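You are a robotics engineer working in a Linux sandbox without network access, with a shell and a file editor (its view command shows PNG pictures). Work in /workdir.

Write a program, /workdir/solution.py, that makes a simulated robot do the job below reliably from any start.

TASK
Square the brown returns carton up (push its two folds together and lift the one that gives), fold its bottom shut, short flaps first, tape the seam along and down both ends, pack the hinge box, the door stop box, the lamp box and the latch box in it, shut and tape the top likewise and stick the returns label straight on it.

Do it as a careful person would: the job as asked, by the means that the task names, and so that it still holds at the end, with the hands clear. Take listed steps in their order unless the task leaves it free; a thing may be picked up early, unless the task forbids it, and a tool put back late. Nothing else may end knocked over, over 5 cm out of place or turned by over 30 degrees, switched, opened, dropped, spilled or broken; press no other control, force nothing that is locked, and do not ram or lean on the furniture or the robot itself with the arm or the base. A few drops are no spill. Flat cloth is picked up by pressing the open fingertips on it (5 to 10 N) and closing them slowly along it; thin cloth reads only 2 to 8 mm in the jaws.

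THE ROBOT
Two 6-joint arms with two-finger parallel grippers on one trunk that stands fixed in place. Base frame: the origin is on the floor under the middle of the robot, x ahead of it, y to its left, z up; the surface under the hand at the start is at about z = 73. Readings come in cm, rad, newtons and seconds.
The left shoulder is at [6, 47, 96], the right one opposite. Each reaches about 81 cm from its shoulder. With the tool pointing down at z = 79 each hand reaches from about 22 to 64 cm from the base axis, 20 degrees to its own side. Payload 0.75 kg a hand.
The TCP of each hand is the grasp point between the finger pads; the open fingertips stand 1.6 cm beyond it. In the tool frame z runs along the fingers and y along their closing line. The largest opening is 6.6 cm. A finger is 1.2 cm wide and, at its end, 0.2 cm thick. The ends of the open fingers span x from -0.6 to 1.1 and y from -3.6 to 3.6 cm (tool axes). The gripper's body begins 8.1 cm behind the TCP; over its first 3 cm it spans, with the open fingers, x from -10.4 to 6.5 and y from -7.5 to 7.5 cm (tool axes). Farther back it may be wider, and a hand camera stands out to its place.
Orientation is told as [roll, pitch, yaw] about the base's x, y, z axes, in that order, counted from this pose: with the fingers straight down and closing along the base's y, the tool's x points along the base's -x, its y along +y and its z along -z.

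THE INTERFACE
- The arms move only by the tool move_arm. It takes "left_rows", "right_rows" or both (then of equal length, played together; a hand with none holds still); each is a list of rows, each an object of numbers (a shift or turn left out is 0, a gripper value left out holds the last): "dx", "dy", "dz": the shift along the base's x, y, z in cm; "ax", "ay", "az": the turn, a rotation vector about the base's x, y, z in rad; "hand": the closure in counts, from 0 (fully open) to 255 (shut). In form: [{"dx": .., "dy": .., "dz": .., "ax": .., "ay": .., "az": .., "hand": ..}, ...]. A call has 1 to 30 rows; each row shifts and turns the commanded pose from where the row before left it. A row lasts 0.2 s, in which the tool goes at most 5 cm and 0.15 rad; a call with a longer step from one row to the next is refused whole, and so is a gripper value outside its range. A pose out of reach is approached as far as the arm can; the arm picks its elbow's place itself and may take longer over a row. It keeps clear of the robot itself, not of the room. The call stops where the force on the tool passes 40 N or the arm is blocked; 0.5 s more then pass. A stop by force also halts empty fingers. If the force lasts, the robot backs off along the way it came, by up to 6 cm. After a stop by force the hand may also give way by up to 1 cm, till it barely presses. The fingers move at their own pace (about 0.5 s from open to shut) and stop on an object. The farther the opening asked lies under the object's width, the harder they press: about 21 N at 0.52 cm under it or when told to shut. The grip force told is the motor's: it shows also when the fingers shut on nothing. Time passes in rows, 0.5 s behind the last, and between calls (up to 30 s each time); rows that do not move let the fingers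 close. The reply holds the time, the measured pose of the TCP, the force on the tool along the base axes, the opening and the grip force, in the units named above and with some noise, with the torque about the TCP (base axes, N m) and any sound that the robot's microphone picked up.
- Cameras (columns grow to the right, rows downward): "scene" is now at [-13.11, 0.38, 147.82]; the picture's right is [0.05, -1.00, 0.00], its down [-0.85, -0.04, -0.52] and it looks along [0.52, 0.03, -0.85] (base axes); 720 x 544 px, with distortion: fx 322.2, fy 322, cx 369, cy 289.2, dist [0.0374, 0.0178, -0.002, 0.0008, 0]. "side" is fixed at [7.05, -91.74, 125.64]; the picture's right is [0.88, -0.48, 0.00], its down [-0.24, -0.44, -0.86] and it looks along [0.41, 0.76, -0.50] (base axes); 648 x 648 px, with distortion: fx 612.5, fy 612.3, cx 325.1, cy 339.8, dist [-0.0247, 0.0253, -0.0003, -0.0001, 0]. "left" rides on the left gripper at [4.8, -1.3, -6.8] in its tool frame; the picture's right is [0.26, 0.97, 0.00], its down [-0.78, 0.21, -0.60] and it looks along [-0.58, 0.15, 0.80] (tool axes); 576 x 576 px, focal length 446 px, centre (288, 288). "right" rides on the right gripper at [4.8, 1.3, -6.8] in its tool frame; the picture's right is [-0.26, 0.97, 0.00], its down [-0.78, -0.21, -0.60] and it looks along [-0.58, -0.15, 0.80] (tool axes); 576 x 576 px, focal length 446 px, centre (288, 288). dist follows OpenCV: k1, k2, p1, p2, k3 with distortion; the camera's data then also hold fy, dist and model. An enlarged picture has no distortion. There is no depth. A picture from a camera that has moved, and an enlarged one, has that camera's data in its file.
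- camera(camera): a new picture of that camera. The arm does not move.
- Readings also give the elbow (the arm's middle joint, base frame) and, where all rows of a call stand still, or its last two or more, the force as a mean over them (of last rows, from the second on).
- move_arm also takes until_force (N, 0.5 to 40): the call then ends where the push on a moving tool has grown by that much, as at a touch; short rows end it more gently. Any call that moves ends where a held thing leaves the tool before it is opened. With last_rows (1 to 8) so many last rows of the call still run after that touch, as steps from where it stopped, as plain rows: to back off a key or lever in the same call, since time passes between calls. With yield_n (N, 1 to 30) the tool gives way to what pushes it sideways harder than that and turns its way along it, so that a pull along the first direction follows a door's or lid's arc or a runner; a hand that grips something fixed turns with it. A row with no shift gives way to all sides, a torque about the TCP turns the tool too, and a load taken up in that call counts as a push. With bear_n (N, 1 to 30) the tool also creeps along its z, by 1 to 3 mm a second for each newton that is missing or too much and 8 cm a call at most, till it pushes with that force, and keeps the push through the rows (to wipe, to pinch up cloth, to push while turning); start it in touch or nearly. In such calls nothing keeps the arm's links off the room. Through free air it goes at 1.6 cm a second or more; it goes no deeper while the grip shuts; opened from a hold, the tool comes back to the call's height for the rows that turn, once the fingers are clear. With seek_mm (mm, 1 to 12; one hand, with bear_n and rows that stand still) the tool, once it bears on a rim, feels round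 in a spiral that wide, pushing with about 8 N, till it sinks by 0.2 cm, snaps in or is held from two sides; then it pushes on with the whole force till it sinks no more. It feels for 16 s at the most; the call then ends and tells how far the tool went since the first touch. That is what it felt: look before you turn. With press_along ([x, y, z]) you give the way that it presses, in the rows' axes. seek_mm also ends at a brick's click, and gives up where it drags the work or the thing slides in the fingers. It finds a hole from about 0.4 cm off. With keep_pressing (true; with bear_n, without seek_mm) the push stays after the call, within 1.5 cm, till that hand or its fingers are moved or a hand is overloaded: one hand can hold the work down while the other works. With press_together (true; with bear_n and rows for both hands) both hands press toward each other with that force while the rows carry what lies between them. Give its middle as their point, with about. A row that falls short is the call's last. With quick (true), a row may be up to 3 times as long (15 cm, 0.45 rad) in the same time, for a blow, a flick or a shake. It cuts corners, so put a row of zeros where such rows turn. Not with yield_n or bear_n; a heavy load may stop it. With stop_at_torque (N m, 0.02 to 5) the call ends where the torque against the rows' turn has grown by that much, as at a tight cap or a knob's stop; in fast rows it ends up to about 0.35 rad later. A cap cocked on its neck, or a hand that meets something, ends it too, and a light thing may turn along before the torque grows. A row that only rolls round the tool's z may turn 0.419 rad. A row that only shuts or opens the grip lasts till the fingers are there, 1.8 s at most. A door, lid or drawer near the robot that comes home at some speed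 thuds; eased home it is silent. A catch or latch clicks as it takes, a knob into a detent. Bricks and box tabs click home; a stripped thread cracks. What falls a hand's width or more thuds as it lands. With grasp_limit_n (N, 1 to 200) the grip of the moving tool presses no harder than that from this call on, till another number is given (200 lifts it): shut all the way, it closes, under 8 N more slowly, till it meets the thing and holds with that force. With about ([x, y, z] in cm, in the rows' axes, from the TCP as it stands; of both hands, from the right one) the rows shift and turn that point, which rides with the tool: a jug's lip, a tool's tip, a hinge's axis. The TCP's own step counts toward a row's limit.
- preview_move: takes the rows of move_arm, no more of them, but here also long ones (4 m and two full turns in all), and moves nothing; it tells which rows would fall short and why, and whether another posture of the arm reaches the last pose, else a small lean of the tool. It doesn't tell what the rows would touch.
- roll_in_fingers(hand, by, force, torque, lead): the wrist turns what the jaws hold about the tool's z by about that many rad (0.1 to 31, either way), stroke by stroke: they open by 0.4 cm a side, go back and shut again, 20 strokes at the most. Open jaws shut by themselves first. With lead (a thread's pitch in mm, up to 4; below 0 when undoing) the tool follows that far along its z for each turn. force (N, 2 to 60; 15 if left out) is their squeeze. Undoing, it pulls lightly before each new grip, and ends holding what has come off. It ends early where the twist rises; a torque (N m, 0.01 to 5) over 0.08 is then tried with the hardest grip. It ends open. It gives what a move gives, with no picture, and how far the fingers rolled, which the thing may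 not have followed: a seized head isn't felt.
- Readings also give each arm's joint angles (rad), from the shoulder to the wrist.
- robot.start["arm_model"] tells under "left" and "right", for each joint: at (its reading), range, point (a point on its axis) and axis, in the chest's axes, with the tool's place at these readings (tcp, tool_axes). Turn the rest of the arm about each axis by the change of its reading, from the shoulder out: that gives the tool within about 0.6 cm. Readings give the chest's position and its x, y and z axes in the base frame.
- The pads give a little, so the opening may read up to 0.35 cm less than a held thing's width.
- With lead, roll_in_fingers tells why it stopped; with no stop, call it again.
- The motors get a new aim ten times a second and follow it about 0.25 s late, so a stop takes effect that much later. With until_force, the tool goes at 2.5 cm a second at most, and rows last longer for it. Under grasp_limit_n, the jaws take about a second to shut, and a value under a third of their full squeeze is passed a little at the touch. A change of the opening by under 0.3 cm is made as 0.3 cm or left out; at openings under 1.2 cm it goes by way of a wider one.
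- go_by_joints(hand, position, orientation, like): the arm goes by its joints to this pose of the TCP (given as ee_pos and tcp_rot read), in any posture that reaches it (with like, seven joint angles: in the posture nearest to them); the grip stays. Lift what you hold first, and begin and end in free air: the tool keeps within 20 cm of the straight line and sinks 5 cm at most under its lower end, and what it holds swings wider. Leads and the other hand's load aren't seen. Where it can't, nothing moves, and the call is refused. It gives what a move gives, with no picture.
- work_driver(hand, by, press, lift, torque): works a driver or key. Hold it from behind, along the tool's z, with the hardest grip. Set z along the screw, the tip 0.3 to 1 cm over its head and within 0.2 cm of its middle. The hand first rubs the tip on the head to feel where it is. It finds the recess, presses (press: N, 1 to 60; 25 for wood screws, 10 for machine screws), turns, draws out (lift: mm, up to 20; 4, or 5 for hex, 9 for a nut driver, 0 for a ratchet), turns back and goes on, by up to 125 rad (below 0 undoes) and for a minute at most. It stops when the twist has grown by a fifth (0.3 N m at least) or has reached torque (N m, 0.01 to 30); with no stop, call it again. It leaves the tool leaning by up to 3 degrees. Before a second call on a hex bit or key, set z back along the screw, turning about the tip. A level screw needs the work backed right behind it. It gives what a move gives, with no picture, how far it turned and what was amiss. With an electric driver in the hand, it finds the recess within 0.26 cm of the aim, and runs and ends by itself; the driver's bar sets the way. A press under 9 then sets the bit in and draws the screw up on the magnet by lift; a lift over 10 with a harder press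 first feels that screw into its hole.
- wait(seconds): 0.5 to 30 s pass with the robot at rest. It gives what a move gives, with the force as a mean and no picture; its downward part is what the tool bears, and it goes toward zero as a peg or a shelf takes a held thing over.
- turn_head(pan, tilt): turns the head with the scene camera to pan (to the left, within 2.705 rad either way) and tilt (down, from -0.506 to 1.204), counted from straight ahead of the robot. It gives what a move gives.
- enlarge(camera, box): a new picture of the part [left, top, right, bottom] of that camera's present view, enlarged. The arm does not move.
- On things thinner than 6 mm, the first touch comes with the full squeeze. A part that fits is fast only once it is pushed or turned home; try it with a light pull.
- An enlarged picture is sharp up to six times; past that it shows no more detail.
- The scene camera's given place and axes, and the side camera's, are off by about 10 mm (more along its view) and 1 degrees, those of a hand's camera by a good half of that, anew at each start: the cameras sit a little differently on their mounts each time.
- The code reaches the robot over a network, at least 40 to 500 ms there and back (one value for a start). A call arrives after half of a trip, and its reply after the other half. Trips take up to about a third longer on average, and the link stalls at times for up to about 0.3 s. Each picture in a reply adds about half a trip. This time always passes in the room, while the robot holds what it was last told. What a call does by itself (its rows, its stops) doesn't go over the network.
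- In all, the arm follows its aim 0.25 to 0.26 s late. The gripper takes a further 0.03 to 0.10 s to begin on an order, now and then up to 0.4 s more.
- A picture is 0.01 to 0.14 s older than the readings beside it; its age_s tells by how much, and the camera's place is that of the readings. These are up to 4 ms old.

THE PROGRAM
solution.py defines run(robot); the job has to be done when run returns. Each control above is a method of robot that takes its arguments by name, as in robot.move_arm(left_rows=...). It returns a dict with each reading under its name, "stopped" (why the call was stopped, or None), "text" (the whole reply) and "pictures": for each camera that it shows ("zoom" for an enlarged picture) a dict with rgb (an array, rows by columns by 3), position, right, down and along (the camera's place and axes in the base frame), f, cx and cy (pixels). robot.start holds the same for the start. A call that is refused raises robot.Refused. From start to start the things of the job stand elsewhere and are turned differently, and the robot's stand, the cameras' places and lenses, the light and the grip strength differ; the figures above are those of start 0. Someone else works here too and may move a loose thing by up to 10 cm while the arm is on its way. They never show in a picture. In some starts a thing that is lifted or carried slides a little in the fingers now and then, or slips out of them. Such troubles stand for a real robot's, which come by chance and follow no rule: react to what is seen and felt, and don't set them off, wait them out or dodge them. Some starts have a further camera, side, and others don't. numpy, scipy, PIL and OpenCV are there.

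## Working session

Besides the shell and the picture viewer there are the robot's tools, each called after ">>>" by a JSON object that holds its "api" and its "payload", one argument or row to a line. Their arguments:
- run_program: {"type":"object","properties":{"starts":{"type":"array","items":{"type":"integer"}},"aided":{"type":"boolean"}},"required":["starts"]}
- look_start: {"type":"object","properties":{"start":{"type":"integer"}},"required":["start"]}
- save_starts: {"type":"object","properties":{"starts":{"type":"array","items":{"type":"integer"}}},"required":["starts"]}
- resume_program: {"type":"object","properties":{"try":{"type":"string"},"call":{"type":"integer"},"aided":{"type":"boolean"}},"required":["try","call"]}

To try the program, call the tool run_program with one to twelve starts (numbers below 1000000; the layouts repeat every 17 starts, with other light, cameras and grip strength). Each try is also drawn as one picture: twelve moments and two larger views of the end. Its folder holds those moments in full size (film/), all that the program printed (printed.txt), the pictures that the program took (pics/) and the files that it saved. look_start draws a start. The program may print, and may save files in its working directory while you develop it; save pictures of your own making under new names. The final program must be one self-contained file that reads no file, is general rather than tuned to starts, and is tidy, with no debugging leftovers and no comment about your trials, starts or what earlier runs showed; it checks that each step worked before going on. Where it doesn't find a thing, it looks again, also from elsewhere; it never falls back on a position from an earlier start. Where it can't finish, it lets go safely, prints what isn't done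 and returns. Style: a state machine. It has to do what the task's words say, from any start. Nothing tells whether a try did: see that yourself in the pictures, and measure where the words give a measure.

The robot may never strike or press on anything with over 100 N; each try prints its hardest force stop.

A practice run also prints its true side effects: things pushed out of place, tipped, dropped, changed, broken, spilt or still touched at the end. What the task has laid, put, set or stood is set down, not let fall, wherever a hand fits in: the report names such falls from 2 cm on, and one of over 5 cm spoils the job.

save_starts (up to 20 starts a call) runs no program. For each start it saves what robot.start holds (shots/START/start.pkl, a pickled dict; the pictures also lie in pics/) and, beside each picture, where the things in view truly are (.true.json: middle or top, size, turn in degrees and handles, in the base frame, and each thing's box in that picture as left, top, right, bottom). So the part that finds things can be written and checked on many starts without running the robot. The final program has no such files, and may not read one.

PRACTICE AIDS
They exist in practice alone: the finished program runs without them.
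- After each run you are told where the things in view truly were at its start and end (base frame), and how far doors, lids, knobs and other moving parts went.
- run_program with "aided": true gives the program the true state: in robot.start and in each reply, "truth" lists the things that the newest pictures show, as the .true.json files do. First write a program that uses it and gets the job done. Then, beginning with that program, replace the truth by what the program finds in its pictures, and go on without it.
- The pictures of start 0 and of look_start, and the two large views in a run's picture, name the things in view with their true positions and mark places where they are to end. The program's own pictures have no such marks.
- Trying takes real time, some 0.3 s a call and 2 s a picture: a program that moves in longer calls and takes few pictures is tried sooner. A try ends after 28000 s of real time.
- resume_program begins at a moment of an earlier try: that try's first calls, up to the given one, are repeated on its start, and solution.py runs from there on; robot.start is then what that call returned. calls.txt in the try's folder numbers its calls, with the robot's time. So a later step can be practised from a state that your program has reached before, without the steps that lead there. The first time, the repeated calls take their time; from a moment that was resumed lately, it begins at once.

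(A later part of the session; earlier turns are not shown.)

>>> {"api": "run_program", "payload": {
  "starts": [8,9,16,2,4,12,1,7],
  "aided": true
}}

```text
start 8: the program crashed; ended at 208 s after 161 calls; force stops 0; side effects: returns gun is still touched; picture: runs/116_start8/film.png
truly, at the start (base frame, cm): brown returns carton middle [37.8, -5.2, 73.2], turned -84.0 degrees; hinge box middle [37.2, 20.4, 74.9], turned 79.0 degrees; brown returns carton inside top [33.4, -5.7, 81.8], turned -84.0 degrees; door stop box middle [39.1, 30.5, 75.4], turned 79.0 degrees; lamp box middle [29.5, 21.9, 76.3], turned 79.0 degrees; latch box middle [31.3, 32.0, 75.1], turned 79.0 degrees; returns label middle [55.6, 23.1, 80.5], turned -115.0 degrees; brown returns carton left wall middle [37.4, -1.7, 73.9], turned to 2.0 degrees (shut 90.0, open 0.0); brown returns carton left bottom flap middle [28.5, -2.7, 73.9], turned to 0.0 degrees (shut 90.0, open 0.0); brown returns carton front bottom flap middle [28.5, -6.2, 73.2], turned to 0.0 degrees (shut 90.0, open 0.0); brown returns carton left top flap middle [46.4, -0.7, 73.9], turned to 0.0 degrees (shut 90.0, open 0.0); spares tray middle [34.3, 26.3, 73.6], turned 79.0 degrees; brown returns carton front top flap middle [47.1, -4.2, 73.2], turned to 0.0 degrees (shut 90.0, open 0.0); brown returns carton back wall middle [39.6, -22.1, 74.2], turned to 178.0 degrees (shut 90.0, open 0.0); brown returns carton back bottom flap middle [30.3, -23.1, 74.2], turned to 0.0 degrees (shut 90.0, open 0.0); brown returns carton back top flap middle [49.0, -21.1, 74.2], turned to 0.0 degrees (shut 90.0, open 0.0)
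truly, at the end (base frame, cm): brown returns carton middle [37.8, -5.1, 73.2], turned -85.0 degrees; hinge box middle [37.2, 20.4, 74.9], turned 79.0 degrees; brown returns carton inside top [33.4, -5.5, 81.8], turned -85.0 degrees; door stop box middle [39.1, 30.5, 75.4], turned 79.0 degrees; lamp box middle [29.5, 21.9, 76.3], turned 79.0 degrees; latch box middle [31.3, 32.0, 75.1], turned 79.0 degrees; returns label middle [55.6, 23.1, 80.5], turned -115.0 degrees; blue tape gun middle [63.2, -35.1, 98.3], turned 35.0 degrees; brown returns carton back top flap middle [48.8, -21.1, 74.1], turned to 0.4 degrees (shut 90.0, open 0.0); brown returns carton back wall middle [39.4, -22.0, 74.2], turned to 178.0 degrees (shut 90.0, open 0.0); spares tray middle [34.3, 26.3, 73.6], turned 79.0 degrees; brown returns carton back bottom flap middle [30.1, -22.9, 74.1], turned to 0.3 degrees (shut 90.0, open 0.0); carton leaflet middle [80.9, -6.6, 86.3], turned -97.0 degrees
truly, parts that move: brown returns carton left wall turns from 90 (shut) to 0 (open) degrees: 2 at the start, 2 to 2 on the way, 2 at the end; brown returns carton left bottom flap turns from 90 (shut) to 0 (open) degrees: 0 at the start, 0 to 0 on the way, 0 at the end; brown returns carton front bottom flap turns from 90 (shut) to 0 (open) degrees: 0 at the start, 0 to 0 on the way, -0 at the end; brown returns carton left top flap turns from 90 (shut) to 0 (open) degrees: 0 at the start, -0.3 to 0 on the way, -0.3 at the end; brown returns carton front top flap turns from 90 (shut) to 0 (open) degrees: 0 at the start, 0 to 0.6 on the way, 0.6 at the end; brown returns carton back wall turns from 90 (shut) to 0 (open) degrees: 178 at the start, 178 to 178 on the way, 178 at the end; brown returns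 carton back bottom flap turns from 90 (shut) to 0 (open) degrees: 0 at the start, 0 to 0.3 on the way, 0.3 at the end; brown returns carton back top flap turns from 90 (shut) to 0 (open) degrees: 0 at the start, 0 to 0.4 on the way, 0.4 at the end
Traceback (most recent call last):
  File "solution.py", line 2980, in run
    raise RuntimeError('development build')
RuntimeError: development build

start 9: the program crashed; ended at 575 s after 417 calls; force stops 0; side effects: none; picture: runs/116_start9/film.png
truly, at the start (base frame, cm): hinge box middle [29.1, 18.1, 74.9], turned -69.0 degrees; brown returns carton inside top [38.6, -12.7, 81.8], turned -91.0 degrees; door stop box middle [32.9, 8.6, 75.4], turned -69.0 degrees; lamp box middle [36.4, 20.9, 76.3], turned -69.0 degrees; latch box middle [40.3, 11.5, 75.1], turned -69.0 degrees; returns label middle [52.4, 22.3, 80.5], turned -114.0 degrees; spares tray middle [34.7, 14.7, 73.6], turned -69.0 degrees; label feeder middle [54.7, 21.2, 76.7], turned -114.0 degrees; brown returns carton left bottom flap middle [34.2, -9.1, 73.9], turned to 0.0 degrees (shut 90.0, open 0.0); brown returns carton front bottom flap middle [33.7, -12.6, 73.2], turned to 0.0 degrees (shut 90.0, open 0.0); brown returns carton left wall middle [43.2, -9.3, 73.9], turned to 2.0 degrees (shut 90.0, open 0.0); brown returns carton back bottom flap middle [33.3, -29.6, 74.2], turned to 0.0 degrees (shut 90.0, open 0.0); brown returns carton right bottom flap middle [33.6, -33.1, 73.5], turned to -0.0 degrees (shut 90.0, open 0.0); brown returns carton back wall middle [42.7, -29.8, 74.2], turned to 178.0 degrees (shut 90.0, open 0.0); brown returns carton left top flap middle [52.2, -9.5, 73.9], turned to 0.0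 degrees (shut 90.0, open 0.0); brown returns carton front top flap middle [52.5, -13.0, 73.2], turned to 0.0 degrees (shut 90.0, open 0.0)
truly, at the end (base frame, cm): hinge box middle [29.1, 18.1, 74.9], turned -69.0 degrees; brown returns carton inside top [39.7, -11.7, 81.8], turned -95.0 degrees; door stop box middle [32.9, 8.6, 75.4], turned -69.0 degrees; lamp box middle [36.4, 20.9, 76.3], turned -69.0 degrees; latch box middle [40.3, 11.5, 75.1], turned -69.0 degrees; returns label middle [52.4, 22.3, 80.5], turned -114.0 degrees; blue tape gun middle [42.9, -51.6, 75.9], turned 14.0 degrees; brown returns carton right bottom flap middle [33.4, -31.7, 73.5], turned to 0.1 degrees (shut 90.0, open 0.0); brown returns carton back bottom flap middle [33.3, -28.2, 74.2], turned to 0.0 degrees (shut 90.0, open 0.0); brown returns carton right wall middle [42.3, -32.6, 73.5], turned to 2.0 degrees (shut 90.0, open 0.0); brown returns carton back wall middle [42.6, -29.1, 74.2], turned to 178.0 degrees (shut 90.0, open 0.0); brown returns carton back top flap middle [52.0, -29.9, 74.1], turned to 0.4 degrees (shut 90.0, open 0.0)
truly, parts that move: brown returns carton left bottom flap turns from 90 (shut) to 0 (open) degrees: 0 at the start, 0 to 0.2 on the way, 0.1 at the end; brown returns carton front bottom flap turns from 90 (shut) to 0 (open) degrees: 0 at the start, 0 to 0.3 on the way, 0.3 at the end; brown returns carton left wall turns from 90 (shut) to 0 (open) degrees: 2 at the start, 2 to 2 on the way, 2 at the end; brown returns carton back bottom flap turns from 90 (shut) to 0 (open) degrees: 0 at the start, -0.1 to 0 on the way, 0 at the end; brown returns carton right bottom flap turns from 90 (shut) to 0 (open) degrees: -0 at the start, -0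 to 0.3 on the way, 0.1 at the end; brown returns carton back wall turns from 90 (shut) to 0 (open) degrees: 178 at the start, 178 to 178 on the way, 178 at the end; brown returns carton left top flap turns from 90 (shut) to 0 (open) degrees: 0 at the start, -0.5 to 0 on the way, -0.5 at the end; brown returns carton front top flap turns from 90 (shut) to 0 (open) degrees: 0 at the start, 0 to 0.8 on the way, 0.6 at the end
Traceback (most recent call last):
  File "solution.py", line 2980, in run
    raise RuntimeError('development build')
RuntimeError: development build

start 16: the program crashed; ended at 271 s after 198 calls; force stops 0; side effects: none; picture: runs/116_start16/film.png
truly, at the start (base frame, cm): brown returns carton middle [44.1, -11.3, 73.2], turned -76.0 degrees; hinge box middle [45.2, 33.6, 74.9], turned -175.0 degrees; brown returns carton inside top [39.7, -12.4, 81.8], turned -76.0 degrees; door stop box middle [35.0, 32.8, 75.4], turned -175.0 degrees; lamp box middle [45.8, 25.8, 76.3], turned -175.0 degrees; latch box middle [35.7, 24.8, 75.1], turned -175.0 degrees; returns label middle [58.5, 22.5, 80.5], turned -106.0 degrees; brown returns carton left bottom flap middle [34.5, -10.0, 73.9], turned to 0.0 degrees (shut 90.0, open 0.0); brown returns carton front bottom flap middle [34.9, -13.5, 73.2], turned to 0.0 degrees (shut 90.0, open 0.0); spares tray middle [40.3, 29.2, 73.6], turned -175.0 degrees; brown returns carton left wall middle [43.2, -7.9, 73.9], turned to 2.0 degrees (shut 90.0, open 0.0); label feeder middle [61.0, 21.8, 76.7], turned -106.0 degrees; brown returns carton left top flap middle [52.0, -5.8, 73.9], turned to 0.0 degrees (shut 90.0, open 0.0); brown returns carton front top flap middle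 [53.2, -9.1, 73.2], turned to 0.0 degrees (shut 90.0, open 0.0); brown returns carton back bottom flap middle [38.9, -30.0, 74.2], turned to 0.0 degrees (shut 90.0, open 0.0); brown returns carton back wall middle [48.0, -27.8, 74.2], turned to 178.0 degrees (shut 90.0, open 0.0)
truly, at the end (base frame, cm): hinge box middle [45.2, 33.6, 74.9], turned -175.0 degrees; brown returns carton inside top [40.0, -10.2, 81.8], turned -79.0 degrees; door stop box middle [35.0, 32.8, 75.4], turned -175.0 degrees; lamp box middle [45.8, 25.8, 76.3], turned -175.0 degrees; latch box middle [35.7, 24.8, 75.1], turned -175.0 degrees; returns label middle [58.5, 22.5, 80.5], turned -106.0 degrees; blue tape gun middle [47.1, -47.5, 77.9], turned 74.0 degrees; spares tray middle [40.3, 29.2, 73.6], turned -175.0 degrees; brown returns carton right bottom flap middle [39.6, -31.2, 73.5], turned to 0.4 degrees (shut 90.0, open 0.0); brown returns carton back bottom flap middle [38.5, -27.9, 74.2], turned to -0.3 degrees (shut 90.0, open 0.0); brown returns carton right wall middle [48.4, -29.5, 73.5], turned to 2.0 degrees (shut 90.0, open 0.0); brown returns carton back wall middle [47.7, -26.0, 74.2], turned to 178.0 degrees (shut 90.0, open 0.0)
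truly, parts that move: brown returns carton left bottom flap turns from 90 (shut) to 0 (open) degrees: 0 at the start, 0 to 0 on the way, 0 at the end; brown returns carton front bottom flap turns from 90 (shut) to 0 (open) degrees: 0 at the start, 0 to 0.4 on the way, 0.3 at the end; brown returns carton left wall turns from 90 (shut) to 0 (open) degrees: 2 at the start, 2 to 2 on the way, 2 at the end; brown returns carton left top flap turns from 90 (shut) to 0 (open) degrees: 0 at the start, -0.2 to 0 on the way, -0.2 at the end; brown returns carton front top flap turns from 90 (shut) to 0 (open) degrees: 0 at the start, 0 to 0.8 on the way, 0.3 at the end; brown returns carton back bottom flap turns from 90 (shut) to 0 (open) degrees: 0 at the start, -0.5 to 0.1 on the way, -0.3 at the end; brown returns carton back wall turns from 90 (shut) to 0 (open) degrees: 178 at the start, 178 to 178 on the way, 178 at the end; brown returns carton right bottom flap turns from 90 (shut) to 0 (open) degrees: -0 at the start, -0 to 0.5 on the way, 0.4 at the end
Traceback (most recent call last):
  File "solution.py", line 2980, in run
    raise RuntimeError('development build')
RuntimeError: development build

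start 2: the program crashed; ended at 208 s after 152 calls; force stops 0; side effects: none; picture: runs/116_start2/film.png
truly, at the start (base frame, cm): brown returns carton middle [37.4, -9.4, 73.2], turned -93.0 degrees; hinge box middle [29.4, 10.7, 74.9], turned 3.0 degrees; brown returns carton inside top [32.9, -9.1, 81.8], turned -93.0 degrees; door stop box middle [39.6, 11.2, 75.4], turned 3.0 degrees; lamp box middle [29.0, 18.5, 76.3], turned 3.0 degrees; latch box middle [39.2, 19.2, 75.1], turned 3.0 degrees; returns label middle [52.4, 18.9, 80.5], turned -77.0 degrees; spares tray middle [34.4, 15.0, 73.6], turned 3.0 degrees; label feeder middle [54.9, 19.4, 76.7], turned -77.0 degrees; brown returns carton left bottom flap middle [28.6, -5.4, 73.9], turned to 0.0 degrees (shut 90.0, open 0.0); brown returns carton left wall middle [37.6, -5.9, 73.9], turned to 2.0 degrees (shut 90.0, open 0.0); brown returns carton front bottom flap middle [28.0, -8.9, 73.2], turned to 0.0 degrees (shut 90.0, open 0.0); brown returns carton back wall middle [36.5, -26.3, 74.2], turned to 178.0 degrees (shut 90.0, open 0.0); brown returns carton back bottom flap middle [27.1, -25.8, 74.2], turned to 0.0 degrees (shut 90.0, open 0.0); brown returns carton left top flap middle [46.6, -6.3, 73.9], turned to 0.0 degrees (shut 90.0, open 0.0); brown returns carton front top flap middle [46.8, -9.9, 73.2], turned to 0.0 degrees (shut 90.0, open 0.0)
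truly, at the end (base frame, cm): hinge box middle [29.4, 10.7, 74.9], turned 3.0 degrees; brown returns carton inside top [29.8, -7.2, 81.9], turned -85.0 degrees; door stop box middle [39.6, 11.2, 75.4], turned 3.0 degrees; lamp box middle [29.0, 18.5, 76.3], turned 3.0 degrees; latch box middle [39.2, 19.2, 75.1], turned 3.0 degrees; returns label middle [52.4, 18.9, 80.5], turned -77.0 degrees; brown returns carton right wall middle [36.2, -27.2, 73.5], turned to 2.0 degrees (shut 90.0, open 0.0); brown returns carton back bottom flap middle [26.5, -24.6, 74.2], turned to -0.3 degrees (shut 90.0, open 0.0); blue tape gun middle [59.1, -51.2, 75.9], turned 111.0 degrees; brown returns carton back wall middle [35.8, -23.7, 74.2], turned to 178.0 degrees (shut 90.0, open 0.0)
truly, parts that move: brown returns carton left bottom flap turns from 90 (shut) to 0 (open) degrees: 0 at the start, 0 to 0 on the way, 0 at the end; brown returns carton left wall turns from 90 (shut) to 0 (open) degrees: 2 at the start, 2 to 2 on the way, 2 at the end; brown returns carton front bottom flap turns from 90 (shut) to 0 (open) degrees: 0 at the start, 0 to 0 on the way, 0 at the end; brown returns carton back wall turns from 90 (shut) to 0 (open) degrees: 178 at the start, 178 to 178 on the way, 178 at the end; brown returns carton back bottom flap turns from 90 (shut) to 0 (open) degrees: 0 at the start, -0.3 to 0 on the way, -0.3 at the end; brown returns carton left top flap turns from 90 (shut) to 0 (open) degrees: 0 at the start, 0 to 0 on the way, 0 at the end; brown returns carton front top flap turns from 90 (shut) to 0 (open) degrees: 0 at the start, 0 to 0 on the way, 0 at the end; brown returns carton back top flap turns from 90 (shut) to 0 (open) degrees: 0 at the start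, 0 to 0.5 on the way, 0.5 at the end
Traceback (most recent call last):
  File "solution.py", line 2980, in run
    raise RuntimeError('development build')
RuntimeError: development build

start 4: the program crashed; ended at 772 s after 632 calls; force stops 0; side effects: none; picture: runs/116_start4/film.png
truly, at the start (base frame, cm): brown returns carton middle [46.1, -14.3, 73.2], turned -106.0 degrees; hinge box middle [29.7, 10.4, 74.9], turned 8.0 degrees; brown returns carton inside top [41.8, -13.1, 81.8], turned -106.0 degrees; door stop box middle [39.8, 11.8, 75.4], turned 8.0 degrees; lamp box middle [28.6, 18.1, 76.3], turned 8.0 degrees; latch box middle [38.7, 19.7, 75.1], turned 8.0 degrees; returns label middle [52.4, 7.9, 80.5], turned -78.0 degrees; spares tray middle [34.3, 15.1, 73.6], turned 8.0 degrees; brown returns carton back bottom flap middle [32.5, -28.1, 74.2], turned to 0.0 degrees (shut 90.0, open 0.0); brown returns carton back wall middle [41.5, -30.6, 74.2], turned to 178.0 degrees (shut 90.0, open 0.0); brown returns carton front bottom flap middle [37.1, -11.7, 73.2], turned to 0.0 degrees (shut 90.0, open 0.0); brown returns carton left bottom flap middle [38.4, -8.5, 73.9], turned to 0.0 degrees (shut 90.0, open 0.0); brown returns carton right bottom flap middle [31.9, -31.6, 73.5], turned to -0.0 degrees (shut 90.0, open 0.0); brown returns carton left wall middle [47.1, -10.9, 73.9], turned to 2.0 degrees (shut 90.0, open 0.0); brown returns carton right wall middle [40.6, -34.0, 73.5], turned to 2.0 degrees (shut 90.0, open 0.0); label feeder middle [55.0, 8.4, 76.7], turned -78.0 degrees
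truly, at the end (base frame, cm): hinge box middle [29.7, 10.4, 74.9], turned 8.0 degrees; brown returns carton inside top [42.2, -12.0, 81.8], turned -109.0 degrees; door stop box middle [39.8, 11.8, 75.4], turned 8.0 degrees; lamp box middle [28.6, 18.1, 76.3], turned 8.0 degrees; latch box middle [38.7, 19.7, 75.1], turned 8.0 degrees; returns label middle [52.4, 7.9, 80.5], turned -78.0 degrees; blue tape gun middle [58.8, -39.9, 75.9], turned 49.0 degrees; brown returns carton right top flap middle [48.4, -35.8, 73.5], turned to -0.1 degrees (shut 90.0, open 0.0); brown returns carton back top flap middle [49.9, -32.6, 74.1], turned to 0.4 degrees (shut 90.0, open 0.0); brown returns carton right wall middle [39.9, -32.9, 73.5], turned to 2.0 degrees (shut 90.0, open 0.0); brown returns carton back wall middle [41.0, -29.6, 74.2], turned to 178.0 degrees (shut 90.0, open 0.0); brown returns carton front top flap middle [55.3, -16.5, 73.2], turned to 0.6 degrees (shut 90.0, open 0.0); brown returns carton right bottom flap middle [31.4, -30.0, 73.5], turned to 0.3 degrees (shut 90.0, open 0.0); brown returns carton back bottom flap middle [32.1, -26.6, 74.2], turned to -0.3 degrees (shut 90.0, open 0.0); brown returns carton left top flap middle [56.1, -13.0, 73.9], turned to -0.3 degrees (shut 90.0, open 0.0); carton leaflet middle [80.6, -18.1, 86.3], turned -72.0 degrees
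truly, parts that move: brown returns carton back bottom flap turns from 90 (shut) to 0 (open) degrees: 0 at the start, -0.7 to 0 on the way, -0.3 at the end; brown returns carton back wall turns from 90 (shut) to 0 (open) degrees: 178 at the start, 178 to 178 on the way, 178 at the end; brown returns carton front bottom flap turns from 90 (shut) to 0 (open) degrees: 0 at the start, 0 to 0 on the way, 0 at the end; brown returns carton left bottom flap turns from 90 (shut) to 0 (open) degrees: 0 at the start, 0 to 0 on the way, 0 at the end; brown returns carton right bottom flap turns from 90 (shut) to 0 (open) degrees: -0 at the start, -0 to 0.6 on the way, 0.3 at the end; brown returns carton left wall turns from 90 (shut) to 0 (open) degrees: 2 at the start, 2 to 2 on the way, 2 at the end; brown returns carton right wall turns from 90 (shut) to 0 (open) degrees: 2 at the start, 2 to 2 on the way, 2 at the end; brown returns carton back top flap turns from 90 (shut) to 0 (open) degrees: 0 at the start, 0 to 0.4 on the way, 0.4 at the end
Traceback (most recent call last):
  File "solution.py", line 2980, in run
    raise RuntimeError('development build')
RuntimeError: development build

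start 12: the program crashed; ended at 506 s after 409 calls; force stops 0; side effects: returns gun is still touched; picture: runs/116_start12/film.png
truly, at the start (base frame, cm): brown returns carton middle [45.7, -17.2, 73.2], turned -96.0 degrees; hinge box middle [32.2, 16.0, 74.9], turned -99.0 degrees; brown returns carton inside top [41.3, -16.7, 81.8], turned -96.0 degrees; door stop box middle [30.6, 5.9, 75.4], turned -99.0 degrees; lamp box middle [39.9, 14.8, 76.3], turned -99.0 degrees; latch box middle [38.5, 4.7, 75.1], turned -99.0 degrees; returns label middle [54.4, 10.2, 80.5], turned -107.0 degrees; spares tray middle [35.3, 10.3, 73.6], turned -99.0 degrees; label feeder middle [56.9, 9.4, 76.7], turned -107.0 degrees; brown returns carton left bottom flap middle [37.2, -12.7, 73.9], turned to 0.0 degrees (shut 90.0, open 0.0); brown returns carton back bottom flap middle [34.6, -33.0, 74.2], turned to 0.0 degrees (shut 90.0, open 0.0); brown returns carton left wall middle [46.1, -13.7, 73.9], turned to 2.0 degrees (shut 90.0, open 0.0); brown returns carton front bottom flap middle [36.4, -16.2, 73.2], turned to 0.0 degrees (shut 90.0, open 0.0); brown returns carton back wall middle [43.9, -34.1, 74.2], turned to 178.0 degrees (shut 90.0, open 0.0); brown returns carton left top flap middle [55.1, -14.7, 73.9], turned to 0.0 degrees (shut 90.0, open 0.0); brown returns carton back top flap middle [53.2, -35.1, 74.2], turned to 0.0 degrees (shut 90.0, open 0.0)
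truly, at the end (base frame, cm): brown returns carton middle [45.8, -15.3, 73.2], turned -105.0 degrees; hinge box middle [32.2, 16.0, 74.9], turned -99.0 degrees; brown returns carton inside top [41.5, -14.2, 81.9], turned -105.0 degrees; door stop box middle [30.6, 5.9, 75.4], turned -99.0 degrees; lamp box middle [39.9, 14.8, 76.3], turned -99.0 degrees; latch box middle [38.5, 4.7, 75.1], turned -99.0 degrees; returns label middle [54.4, 10.2, 80.5], turned -107.0 degrees; blue tape gun middle [62.3, -40.0, 87.1], turned 77.0 degrees; carton leaflet middle [79.0, -32.6, 86.3], turned -101.0 degrees; brown returns carton back top flap middle [50.4, -34.2, 74.1], turned to 0.5 degrees (shut 90.0, open 0.0); brown returns carton back wall middle [41.4, -31.8, 74.2], turned to 178.0 degrees (shut 90.0, open 0.0); brown returns carton front top flap middle [54.8, -17.8, 73.2], turned to 0.2 degrees (shut 90.0, open 0.0); brown returns carton left top flap middle [55.4, -14.3, 73.9], turned to -0.1 degrees (shut 90.0, open 0.0); brown returns carton right bottom flap middle [31.8, -32.8, 73.5], turned to 0.1 degrees (shut 90.0, open 0.0); brown returns carton back bottom flap middle [32.3, -29.3, 74.1], turned to 0.3 degrees (shut 90.0, open 0.0); brown returns carton left wall middle [46.7, -11.9, 73.9], turned to 2.0 degrees (shut 90.0, open 0.0)
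truly, parts that move: brown returns carton left bottom flap turns from 90 (shut) to 0 (open) degrees: 0 at the start, 0 to 0 on the way, 0 at the end; brown returns carton back bottom flap turns from 90 (shut) to 0 (open) degrees: 0 at the start, -0.1 to 0.3 on the way, 0.3 at the end; brown returns carton left wall turns from 90 (shut) to 0 (open) degrees: 2 at the start, 2 to 2 on the way, 2 at the end; brown returns carton front bottom flap turns from 90 (shut) to 0 (open) degrees: 0 at the start, 0 to 0 on the way, 0 at the end; brown returns carton back wall turns from 90 (shut) to 0 (open) degrees: 178 at the start, 178 to 178 on the way, 178 at the end; brown returns carton left top flap turns from 90 (shut) to 0 (open) degrees: 0 at the start, -0.1 to 0.2 on the way, -0.1 at the end; brown returns carton back top flap turns from 90 (shut) to 0 (open) degrees: 0 at the start, 0 to 0.5 on the way, 0.5 at the end; brown returns carton front top flap turns from 90 (shut) to 0 (open) degrees: 0 at the start, 0 to 0.2 on the way, 0.2 at the end
Traceback (most recent call last):
  File "solution.py", line 2980, in run
    raise RuntimeError('development build')
RuntimeError: development build

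start 1: the program crashed; ended at 382 s after 232 calls; force stops 0; side effects: none; picture: runs/116_start1/film.png
truly, at the start (base frame, cm): brown returns carton middle [37.9, -13.5, 73.2], turned -93.0 degrees; hinge box middle [38.2, 7.6, 74.9], turned 83.0 degrees; brown returns carton inside top [33.5, -13.2, 81.8], turned -93.0 degrees; door stop box middle [39.4, 17.7, 75.4], turned 83.0 degrees; lamp box middle [30.4, 8.5, 76.3], turned 83.0 degrees; latch box middle [31.4, 18.7, 75.1], turned 83.0 degrees; returns label middle [50.9, 8.3, 80.5], turned -104.0 degrees; spares tray middle [34.8, 13.2, 73.6], turned 83.0 degrees; brown returns carton back wall middle [37.0, -30.4, 74.2], turned to 178.0 degrees (shut 90.0, open 0.0); brown returns carton back top flap middle [46.4, -30.9, 74.2], turned to 0.0 degrees (shut 90.0, open 0.0); brown returns carton right wall middle [36.8, -34.0, 73.5], turned to 2.0 degrees (shut 90.0, open 0.0); brown returns carton back bottom flap middle [27.6, -29.9, 74.2], turned to 0.0 degrees (shut 90.0, open 0.0); brown returns carton left wall middle [38.1, -10.0, 73.9], turned to 2.0 degrees (shut 90.0, open 0.0); brown returns carton front top flap middle [47.3, -14.0, 73.2], turned to 0.0 degrees (shut 90.0, open 0.0); brown returns carton right top flap middle [45.8, -34.4, 73.5], turned to -0.0 degrees (shut 90.0, open 0.0); brown returns carton left top flap middle [47.1, -10.4, 73.9], turned to 0.0 degrees (shut 90.0, open 0.0)
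truly, at the end (base frame, cm): hinge box middle [38.2, 7.6, 74.9], turned 83.0 degrees; brown returns carton inside top [32.9, -12.7, 81.8], turned -93.0 degrees; door stop box middle [39.4, 17.7, 75.4], turned 83.0 degrees; lamp box middle [30.4, 8.5, 76.3], turned 83.0 degrees; latch box middle [31.4, 18.7, 75.1], turned 83.0 degrees; returns label middle [50.9, 8.3, 80.5], turned -104.0 degrees; blue tape gun middle [44.5, -57.9, 75.9], turned -1.0 degrees; brown returns carton right bottom flap middle [27.4, -32.9, 73.5], turned to 0.3 degrees (shut 90.0, open 0.0); brown returns carton right wall middle [36.3, -33.4, 73.5], turned to 2.0 degrees (shut 90.0, open 0.0); brown returns carton back bottom flap middle [27.2, -29.4, 74.2], turned to -0.7 degrees (shut 90.0, open 0.0); brown returns carton back wall middle [36.5, -29.9, 74.2], turned to 178.0 degrees (shut 90.0, open 0.0); brown returns carton right top flap middle [45.3, -33.8, 73.5], turned to -0.1 degrees (shut 90.0, open 0.0); brown returns carton back top flap middle [45.9, -30.3, 74.1], turned to 0.4 degrees (shut 90.0, open 0.0)
truly, parts that move: brown returns carton back wall turns from 90 (shut) to 0 (open) degrees: 178 at the start, 178 to 178 on the way, 178 at the end; brown returns carton back top flap turns from 90 (shut) to 0 (open) degrees: 0 at the start, 0 to 0.4 on the way, 0.4 at the end; brown returns carton right wall turns from 90 (shut) to 0 (open) degrees: 2 at the start, 2 to 2 on the way, 2 at the end; brown returns carton back bottom flap turns from 90 (shut) to 0 (open) degrees: 0 at the start, -0.7 to 0 on the way, -0.7 at the end; brown returns carton left wall turns from 90 (shut) to 0 (open) degrees: 2 at the start, 2 to 2 on the way, 2 at the end; brown returns carton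 front top flap turns from 90 (shut) to 0 (open) degrees: 0 at the start, 0 to 0.4 on the way, 0.4 at the end; brown returns carton right top flap turns from 90 (shut) to 0 (open) degrees: -0 at the start, -0.1 to -0 on the way, -0.1 at the end; brown returns carton left top flap turns from 90 (shut) to 0 (open) degrees: 0 at the start, -0.2 to 0 on the way, -0.2 at the end
Traceback (most recent call last):
  File "solution.py", line 2980, in run
    raise RuntimeError('development build')
RuntimeError: development build

start 7: the program crashed; ended at 414 s after 230 calls; force stops 0; side effects: none; picture: runs/116_start7/film.png
truly, at the start (base frame, cm): brown returns carton middle [45.1, -24.9, 73.2], turned -78.0 degrees; hinge box middle [42.0, 8.3, 74.9], turned 96.0 degrees; brown returns carton inside top [40.7, -25.8, 81.8], turned -78.0 degrees; door stop box middle [40.9, 18.4, 75.4], turned 96.0 degrees; lamp box middle [34.2, 7.4, 76.3], turned 96.0 degrees; latch box middle [32.9, 17.5, 75.1], turned 96.0 degrees; returns label middle [51.8, 9.9, 80.5], turned -83.0 degrees; spares tray middle [37.4, 13.0, 73.6], turned 96.0 degrees; label feeder middle [54.4, 10.2, 76.7], turned -83.0 degrees; brown returns carton front bottom flap middle [35.9, -26.8, 73.2], turned to 0.0 degrees (shut 90.0, open 0.0); brown returns carton left bottom flap middle [35.6, -23.3, 73.9], turned to 0.0 degrees (shut 90.0, open 0.0); brown returns carton back bottom flap middle [39.4, -43.5, 74.2], turned to 0.0 degrees (shut 90.0, open 0.0); brown returns carton left wall middle [44.4, -21.5, 73.9], turned to 2.0 degrees (shut 90.0, open 0.0); brown returns carton back wall middle [48.6, -41.5, 74.2], turned to 178.0 degrees (shut 90.0, open 0.0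); brown returns carton right bottom flap middle [40.5, -46.8, 73.5], turned to -0.0 degrees (shut 90.0, open 0.0); brown returns carton left top flap middle [53.2, -19.6, 73.9], turned to 0.0 degrees (shut 90.0, open 0.0)
truly, at the end (base frame, cm): brown returns carton middle [46.5, -23.1, 73.2], turned -83.0 degrees; hinge box middle [42.0, 8.3, 74.9], turned 96.0 degrees; brown returns carton inside top [42.1, -23.7, 81.8], turned -83.0 degrees; door stop box middle [40.9, 18.4, 75.4], turned 96.0 degrees; lamp box middle [34.2, 7.4, 76.3], turned 96.0 degrees; latch box middle [32.9, 17.5, 75.1], turned 96.0 degrees; returns label middle [51.8, 9.9, 80.5], turned -83.0 degrees; brown returns carton right bottom flap middle [40.1, -44.6, 73.5], turned to 0.1 degrees (shut 90.0, open 0.0); brown returns carton back bottom flap middle [39.3, -41.2, 74.2], turned to 0.1 degrees (shut 90.0, open 0.0); blue tape gun middle [47.7, -59.7, 75.9], turned -2.0 degrees; brown returns carton back wall middle [48.6, -40.0, 74.2], turned to 178.0 degrees (shut 90.0, open 0.0); brown returns carton front bottom flap middle [37.2, -24.3, 73.2], turned to 0.2 degrees (shut 90.0, open 0.0); brown returns carton back top flap middle [57.9, -38.8, 74.1], turned to 0.3 degrees (shut 90.0, open 0.0); brown returns carton left bottom flap middle [37.2, -20.8, 73.9], turned to 0.0 degrees (shut 90.0, open 0.0)
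truly, parts that move: brown returns carton front bottom flap turns from 90 (shut) to 0 (open) degrees: 0 at the start, 0 to 0.5 on the way, 0.2 at the end; brown returns carton left bottom flap turns from 90 (shut) to 0 (open) degrees: 0 at the start, -0.7 to 0.2 on the way, 0 at the end; brown returns carton back bottom flap turns from 90 (shut) to 0 (open) degrees: 0 at the start, -0.1 to 0.1 on the way, 0.1 at the end; brown returns carton left wall turns from 90 (shut) to 0 (open) degrees: 2 at the start, 2 to 2 on the way, 2 at the end; brown returns carton back wall turns from 90 (shut) to 0 (open) degrees: 178 at the start, 178 to 178 on the way, 178 at the end; brown returns carton right bottom flap turns from 90 (shut) to 0 (open) degrees: -0 at the start, -0 to 0.2 on the way, 0.1 at the end; brown returns carton left top flap turns from 90 (shut) to 0 (open) degrees: 0 at the start, -0.9 to 0 on the way, -0 at the end; brown returns carton front top flap turns from 90 (shut) to 0 (open) degrees: 0 at the start, 0 to 0.9 on the way, 0.4 at the end
Traceback (most recent call last):
  File "solution.py", line 2980, in run
    raise RuntimeError('development build')
RuntimeError: development build
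```

```bash
cd /workdir; for s in 8 9 16 2 4 12 1 7; do echo "##### $s"; sed -n '/^DROP/,$p' runs/116_start$s/log.txt | grep "^DROP\|^TROUBLE\|^BACK\|^   !\|^== \|^Exception\|Error" | sed 's/ t=.*//; s/^== //' | cut -c1-90 | tr '\n' ';' | cut -c1-900; echo; done
```

```text
##### 8
DROP 0.52 [ 45.4 -24.7 102.6] [-0.1  0.9 -0.3] [-0.8  0.1  0.5];see_gun_back n=95;fetch_gun n=100;rescue_gun n=101;see_gun_back n=115;fetch_gun n=120;return_gun n=131;TROUBLE the right arm has no free way to [ 39. -46.  88.];TROUBLE2 the right arm has no free way to [ 39. -46.  88.];see_gun_back n=132;TROUBLE the right arm has no free way to [ 46. -48. 106.];Exception: no rescue;

##### 9
DROP 0.79 [ 47.7 -41.5  94.5] [ 0.7  0.7 -0.1] [-0.2  0.3  0.9];   ! 93 131.3 ['heard: thud'];see_gun_back n=95;fetch_gun n=96;return_gun n=106;see_gun_back n=114;BACK True;fetch_gun n=115;DROP 0.68 [ 47.8 -37.2  97.4] [ 0.4  0.9 -0.2] [-0.5  0.4  0.8];   ! 134 201.1 ['heard: thud'];see_gun_back n=136;fetch_gun n=141;rescue_gun n=142;see_gun_back n=165;fetch_gun n=166;return_gun n=178;see_gun_back n=186;BACK True;fetch_gun n=187;DROP 0.73 [ 47.9 -39.2  96.2] [ 0.5  0.8 -0.1] [-0.4  0.4  0.9];   ! 206 328.9 ['heard: thud'];see_gun_back n=208;fetch_gun n=232;TROUBLE the tape gun has been moved;see_gun_back n=319;fetch_gun n=344;return_gun n=403;see_gun_back n=414;BACK True;Exception: end;

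##### 16
DROP 0.71 [ 52.3 -30.  101.8] [0.4 0.9 0.2] [-0.6  0.1  0.8];   ! 89 107.0 ['heard: thud, thud'];see_gun_back n=92;fetch_gun n=97;return_gun n=107;see_gun_back n=116;BACK True;fetch_gun n=117;DROP 0.78 [ 53.4 -33.3  99.6] [0.6 0.8 0.2] [-0.5  0.2  0.8];   ! 138 184.0 ['heard: thud'];see_gun_back n=141;fetch_gun n=146;return_gun n=156;see_gun_back n=164;BACK True;fetch_gun n=165;DROP 0.69 [ 51.7 -28.6 102.6] [0.3 0.9 0.1] [-0.7  0.1  0.7];   ! 185 257.1 ['heard: thud'];see_gun_back n=188;fetch_gun n=193;rescue_gun n=194;TROUBLE there is no room to bring the tape gun back;see_gun_back n=194;fetch_gun n=195;rescue_gun n=196;TROUBLE there is no room to bring the tape gun back;Exception: no rescue;

##### 2
DROP 0.79 [ 48.3 -43.5  95.2] [0.7 0.7 0.1] [-0.4  0.2  0.9];   ! 90 116.4 ['heard: thud'];see_gun_back n=92;fetch_gun n=97;return_gun n=111;see_gun_back n=119;BACK True;fetch_gun n=120;DROP 0.72 [ 49.  -40.1  97.6] [0.5 0.9 0. ] [-0.5  0.3  0.8];   ! 140 194.0 ['heard: thud'];see_gun_back n=142;fetch_gun n=147;rescue_gun n=148;TROUBLE there is no room to bring the tape gun back;see_gun_back n=148;fetch_gun n=149;rescue_gun n=150;TROUBLE there is no room to bring the tape gun back;Exception: no rescue;

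##### 4
DROP 0.57 [ 51.  -38.3 100.8] [ 0.3  0.9 -0.3] [-0.7  0.4  0.6];   ! 89 126.8 ['heard: thud'];see_gun_back n=91;fetch_gun n=172;rescue_gun n=261;see_gun_back n=372;BACK True;fetch_gun n=373;DROP 0.78 [ 51.9 -47.9  95.8] [ 0.7  0.7 -0.1] [-0.2  0.4  0.9];   ! 389 479.3 ['heard: thud, thud'];see_gun_back n=391;fetch_gun n=396;return_gun n=406;see_gun_back n=415;BACK True;fetch_gun n=416;DROP 0.53 [ 50.4 -37.2 101.6] [ 0.2  0.9 -0.4] [-0.7  0.4  0.6];   ! 433 558.6 ['heard: thud'];see_gun_back n=435;fetch_gun n=440;TROUBLE the tape gun has been moved;see_gun_back n=536;fetch_gun n=537;TROUBLE the tape gun has been moved;Exception: no rescue;

##### 12
DROP 0.72 [ 51.  -50.6  95.2] [ 0.6  0.8 -0.2] [-0.3  0.5  0.8];   ! 92 125.5 ['heard: thud'];see_gun_back n=94;fetch_gun n=99;return_gun n=109;see_gun_back n=118;BACK True;fetch_gun n=119;DROP 0.52 [ 50.2 -42.  100. ] [ 0.2  0.9 -0.5] [-0.7  0.4  0.6];   ! 139 205.0 ['heard: thud'];see_gun_back n=141;fetch_gun n=263;TROUBLE the tape gun has been moved;see_gun_back n=392;fetch_gun n=393;return_gun n=407;TROUBLE the right arm has no free way to [ 39. -67.  88.];Exception: no rescue;

##### 1
DROP 0.51 [ 48.4 -37.6 101.6] [ 0.1  1.  -0.3] [-0.8  0.2  0.6];   ! 92 129.1 ['heard: thud, thud'];see_gun_back n=94;fetch_gun n=99;rescue_gun n=100;see_gun_back n=115;fetch_gun n=120;return_gun n=130;TROUBLE the right arm has no free way to [ 40. -60.  88.];see_gun_back n=141;BACK True;fetch_gun n=142;DROP 0.8 [ 49.  -48.7  94.9] [0.7 0.7 0.1] [-0.4  0.2  0.9];   ! 160 265.4 ['heard: thud'];see_gun_back n=162;fetch_gun n=163;return_gun n=173;see_gun_back n=181;BACK True;fetch_gun n=182;DROP 0.61 [ 49.1 -41.3  99.3] [ 0.3  1.  -0.1] [-0.7  0.3  0.7];see_gun_back n=204;fetch_gun n=209;return_gun n=221;see_gun_back n=229;BACK True;Exception: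 end;

##### 7
DROP 0.7 [ 54.5 -42.3  98.3] [ 0.6  0.8 -0.1] [-0.4  0.4  0.8];   ! 91 150.9 ['heard: thud, thud'];see_gun_back n=93;fetch_gun n=98;rescue_gun n=99;see_gun_back n=109;fetch_gun n=110;return_gun n=124;see_gun_back n=132;BACK True;fetch_gun n=133;DROP 0.74 [ 55.  -44.4  96.7] [ 0.7  0.7 -0.1] [-0.3  0.4  0.9];   ! 152 266.7 ['heard: thud'];see_gun_back n=155;fetch_gun n=160;return_gun n=170;see_gun_back n=179;BACK True;fetch_gun n=180;DROP 0.78 [ 54.8 -46.4  96. ] [ 0.8  0.6 -0.1] [-0.2  0.4  0.9];   ! 201 363.9 ['heard: thud'];see_gun_back n=204;fetch_gun n=209;return_gun n=219;see_gun_back n=227;BACK True;Exception: end;
```

```bash
cd /workdir; g(){ grep "see n=" runs/116_start$1/log.txt | awk -v a=$2 -v b=$3 '{split($2,x,"="); if (x[2]>=a && x[2]<=b) print}' | sed 's/blue tape gun//; s/    see //; s/up\[.*//' | cut -c1-120 | head -$4; echo; }; g 9 208 240 8; g 4 91 110 5;  g 4 435 470 7; g 12 141 160 5; g 16 188 196 3; g 2 142 150 3; sed -n '/def path/,/^def \|^class /p' src/a_base.py | head -60
```

```text
n=209 scene  (33.6 -54.9 75.9) 11 moved 0.1 q-0.81 a140/151 err roller (-20.7 -5.3 0.3)(-3.6 5.2 -62.4) 
n=213 scene  (47.8 -54.8 75.9) 68 moved 0.2 q0.32 a97/153 err roller (-1.7 -2.3 -1.6)(-1.4 5.8 -6.2) 
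n=214 scene  (47.8 -54.9 75.9) 68 moved 0.3 q0.31 a98/154 err roller (-1.7 -2.3 -1.6)(-1.4 5.9 -6.0) 
n=215 scene  (49.1 -28.3 75.9) -97 moved 0.0 q0.22 a63/151 err roller (-22.5 9.3 0.4)(-9.1 0.8 -170.7) 
n=216 scene  (46.7 -28.7 75.9) -87 moved 0.1 q0.31 a60/147 err roller (-23.1 7.2 0.5)(-8.5 1.5 -160.4) 
n=225 scene  (47.8 -54.9 75.9) 68 moved 0.3 q0.31 a97/153 err roller (-1.7 -2.3 -1.6)(-1.4 5.9 -6.1) 
n=229 scene  (47.6 -54.6 75.9) 68 moved 0.1 q0.36 a94/153 err roller (-1.4 -1.9 -1.7)(-1.4 5.9 -5.7) 
n=233 scene  (47.8 -54.8 75.9) 67 moved 0.3 q0.31 a97/153 err roller (-1.7 -2.4 -1.6)(-1.4 5.8 -6.3) 

n=92 scene  (35.4 -58.2 75.9) -2 moved 4.1 q-0.79 a139/148 err roller (-28.2 9.9 -1.6)(126.2 119.2 0.4) 
n=96 scene  (52.3 -55.1 75.9) -96 moved 1.7 q-0.58 a119/147 err roller (-45.2 -0.8 -2.2)(-1.0 175.2 -6.0) 
n=97 scene  (36.3 -16.4 75.9) -39 moved 0.3 q0.30 a10/136 err roller (-0.7 1.2 1.3)(81.3 153.7 -2.5) 
n=98 scene  (49.2 -9.2 75.9) -118 moved 0.1 q0.30 a6/88 err roller (5.5 -13.0 -9.4)(-52.7 122.1 120.5) 
n=99 scene  (51.2 -19.8 75.9) -123 moved 0.5 q0.18 a18/82 err roller (-4.1 -11.7 -10.2)(56.8 -118.3 -118.4) 

n=436 scene  (35.6 -61.3 75.9) 0 moved 1.0 q-0.98 a146/149 err roller (-32.4 -11.6 0.0)(-0.0 -0.0 -48.4) 
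n=440 scene  (54.0 -48.3 75.9) 49 moved 0.0 q0.48 a103/154 err roller (-0.1 0.0 0.0)(-0.0 -0.0 0.5) 
n=441 scene  (54.0 -48.3 75.9) 49 moved 0.0 q0.47 a103/154 err roller (-0.1 -0.0 0.0)(-0.0 -0.0 0.5) 
n=445 scene  (54.0 -48.3 75.9) 49 moved 0.0 q0.23 a96/154 err roller (-0.1 -0.0 0.0)(-0.0 -0.0 0.4) 
n=449 scene  (36.2 -8.8 75.9) -65 moved 1.8 q0.25 a9/112 err roller (-14.1 23.7 12.0)(-75.8 78.4 -100.6) 
n=450 scene  (38.5 -7.6 75.9) -72 moved 0.1 q0.25 a7/111 err roller (-13.9 23.8 12.0)(-72.4 84.5 -105.1) 
n=451 scene  (29.5 11.3 75.9) -163 moved 3.0 q0.13 a15/55 err roller (-17.0 70.3 1.0)(-47.5 -169.4 -1.8) 

n=142 scene  (33.8 -67.5 75.9) 1 moved 0.2 q-0.98 a137/151 err roller (-42.9 -0.2 -2.7)(33.1 33.9 -62.5) 
n=146 scene  (61.1 -51.2 75.9) 87 moved 0.1 q0.22 a144/145 err roller (-2.5 1.6 7.2)(-41.0 -19.5 -5.7) 
n=147 scene  (51.2 -35.3 75.9) -28 moved 0.7 q0.24 a110/128 err roller (-19.2 -1.6 -9.3)(24.8 43.8 -90.2) 
n=148 scene  (53.3 -30.9 75.9) -48 moved 0.5 q0.23 a104/132 err roller (-21.7 0.4 -6.7)(17.7 50.1 -108.8) 
n=149 scene  (51.3 -35.3 75.9) -28 moved 0.4 q0.23 a109/126 err roller (-19.3 -1.7 -9.3)(24.7 43.8 -90.3) 

n=189 scene  (43.8 -57.8 75.9) 46 moved 9.4 q0.04 a125/156 err roller (-6.9 10.0 -13.4)(81.9 37.0 -5.0) 
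n=193 scene  (44.6 -56.6 75.9) 74 moved 0.0 q0.76 a124/146 err roller (-0.1 -0.2 0.0)(0.2 -0.4 -0.3) 
n=194 scene  (44.6 -56.6 75.9) 74 moved 0.0 q0.76 a124/146 err roller (-0.1 -0.2 0.1)(0.2 -0.4 -0.3) 

n=143 scene  (36.2 -55.1 75.9) 10 moved 1.5 q-0.88 a144/152 err roller (-17.1 5.5 -0.0)(-0.0 -0.0 -100.7) 
n=147 scene  (64.7 -59.4 75.9) 112 moved 0.0 q0.55 a85/136 err roller (-0.3 -0.2 -0.0)(0.0 0.0 0.6) 
n=148 scene  (64.7 -59.4 75.9) 112 moved 0.0 q0.54 a86/136 err roller (-0.3 -0.2 0.0)(-0.0 -0.0 0.6) 

    def path(self, start, goal, rng, margin=2.5):
        """Postures to pass on straight joint moves from start to goal, or None."""
        ends = [self.gaps(start), self.gaps(goal)]

        def free(a, b):
            q = np.linspace(a, b, int(abs(b - a) @ [30, 30, 25, 10, 12, 8]) + 3)
            for part in (q[::5], q):
                centres, gaps = self.gaps(part)
                need = np.minimum(*(g + 0.2 * norm(centres - c)[..., None] - 0.6 for c, g in ends))
                if (gaps < np.minimum(need, margin)).any():
                    return False
            return True

        def length(*way):
            return sum(norm((b - a) * [3, 3, 2, 1, 1, 0.7]) for a, b in zip(way, way[1:]))

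        if free(start, goal):
            return [goal]
        firsts, lasts = [], []
        lifted = [nearest_posture(self.hand, raised(self.hand, forward(self.hand, q), by, q), q)
                  for q in (start, goal) for by in (6, 12, 18)]
        for spread in (0.12, 0.25, 0.45, 0.8):
            vias = start + rng.uniform(-0.1, 1.1, (120, 1)) * (goal - start)
            vias += spread * (rng.normal(size=vias.shape) * [0.7, 0.5, 0.7, 1, 1, 1] - [0, 0.5, 0, 0, 0, 0])
            vias = np.array([q for q in lifted if q is not None and spread < 0.2] + list(vias))
            if start[4] * goal[4] > 0:
                vias = vias[vias[:, 4] * np.sign(goal[4]) > min(0.35, abs(start[4]), abs(goal[4]))]
            for via in sorted(vias[joint_room(vias) > 0.1], key=lambda v: length(start, v, goal)):
                first, last = free(start, via), free(via, goal)
                if first and last:
                    return [via, goal]
                firsts += [via] * first
                lasts += [via] * last
            pairs = sorted(itertools.product(firsts, lasts), key=lambda ab: length(start, *ab, goal))
            for a, b in pairs[:150]:
                if free(a, b):
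                    return [a, b, goal]
        return None
```

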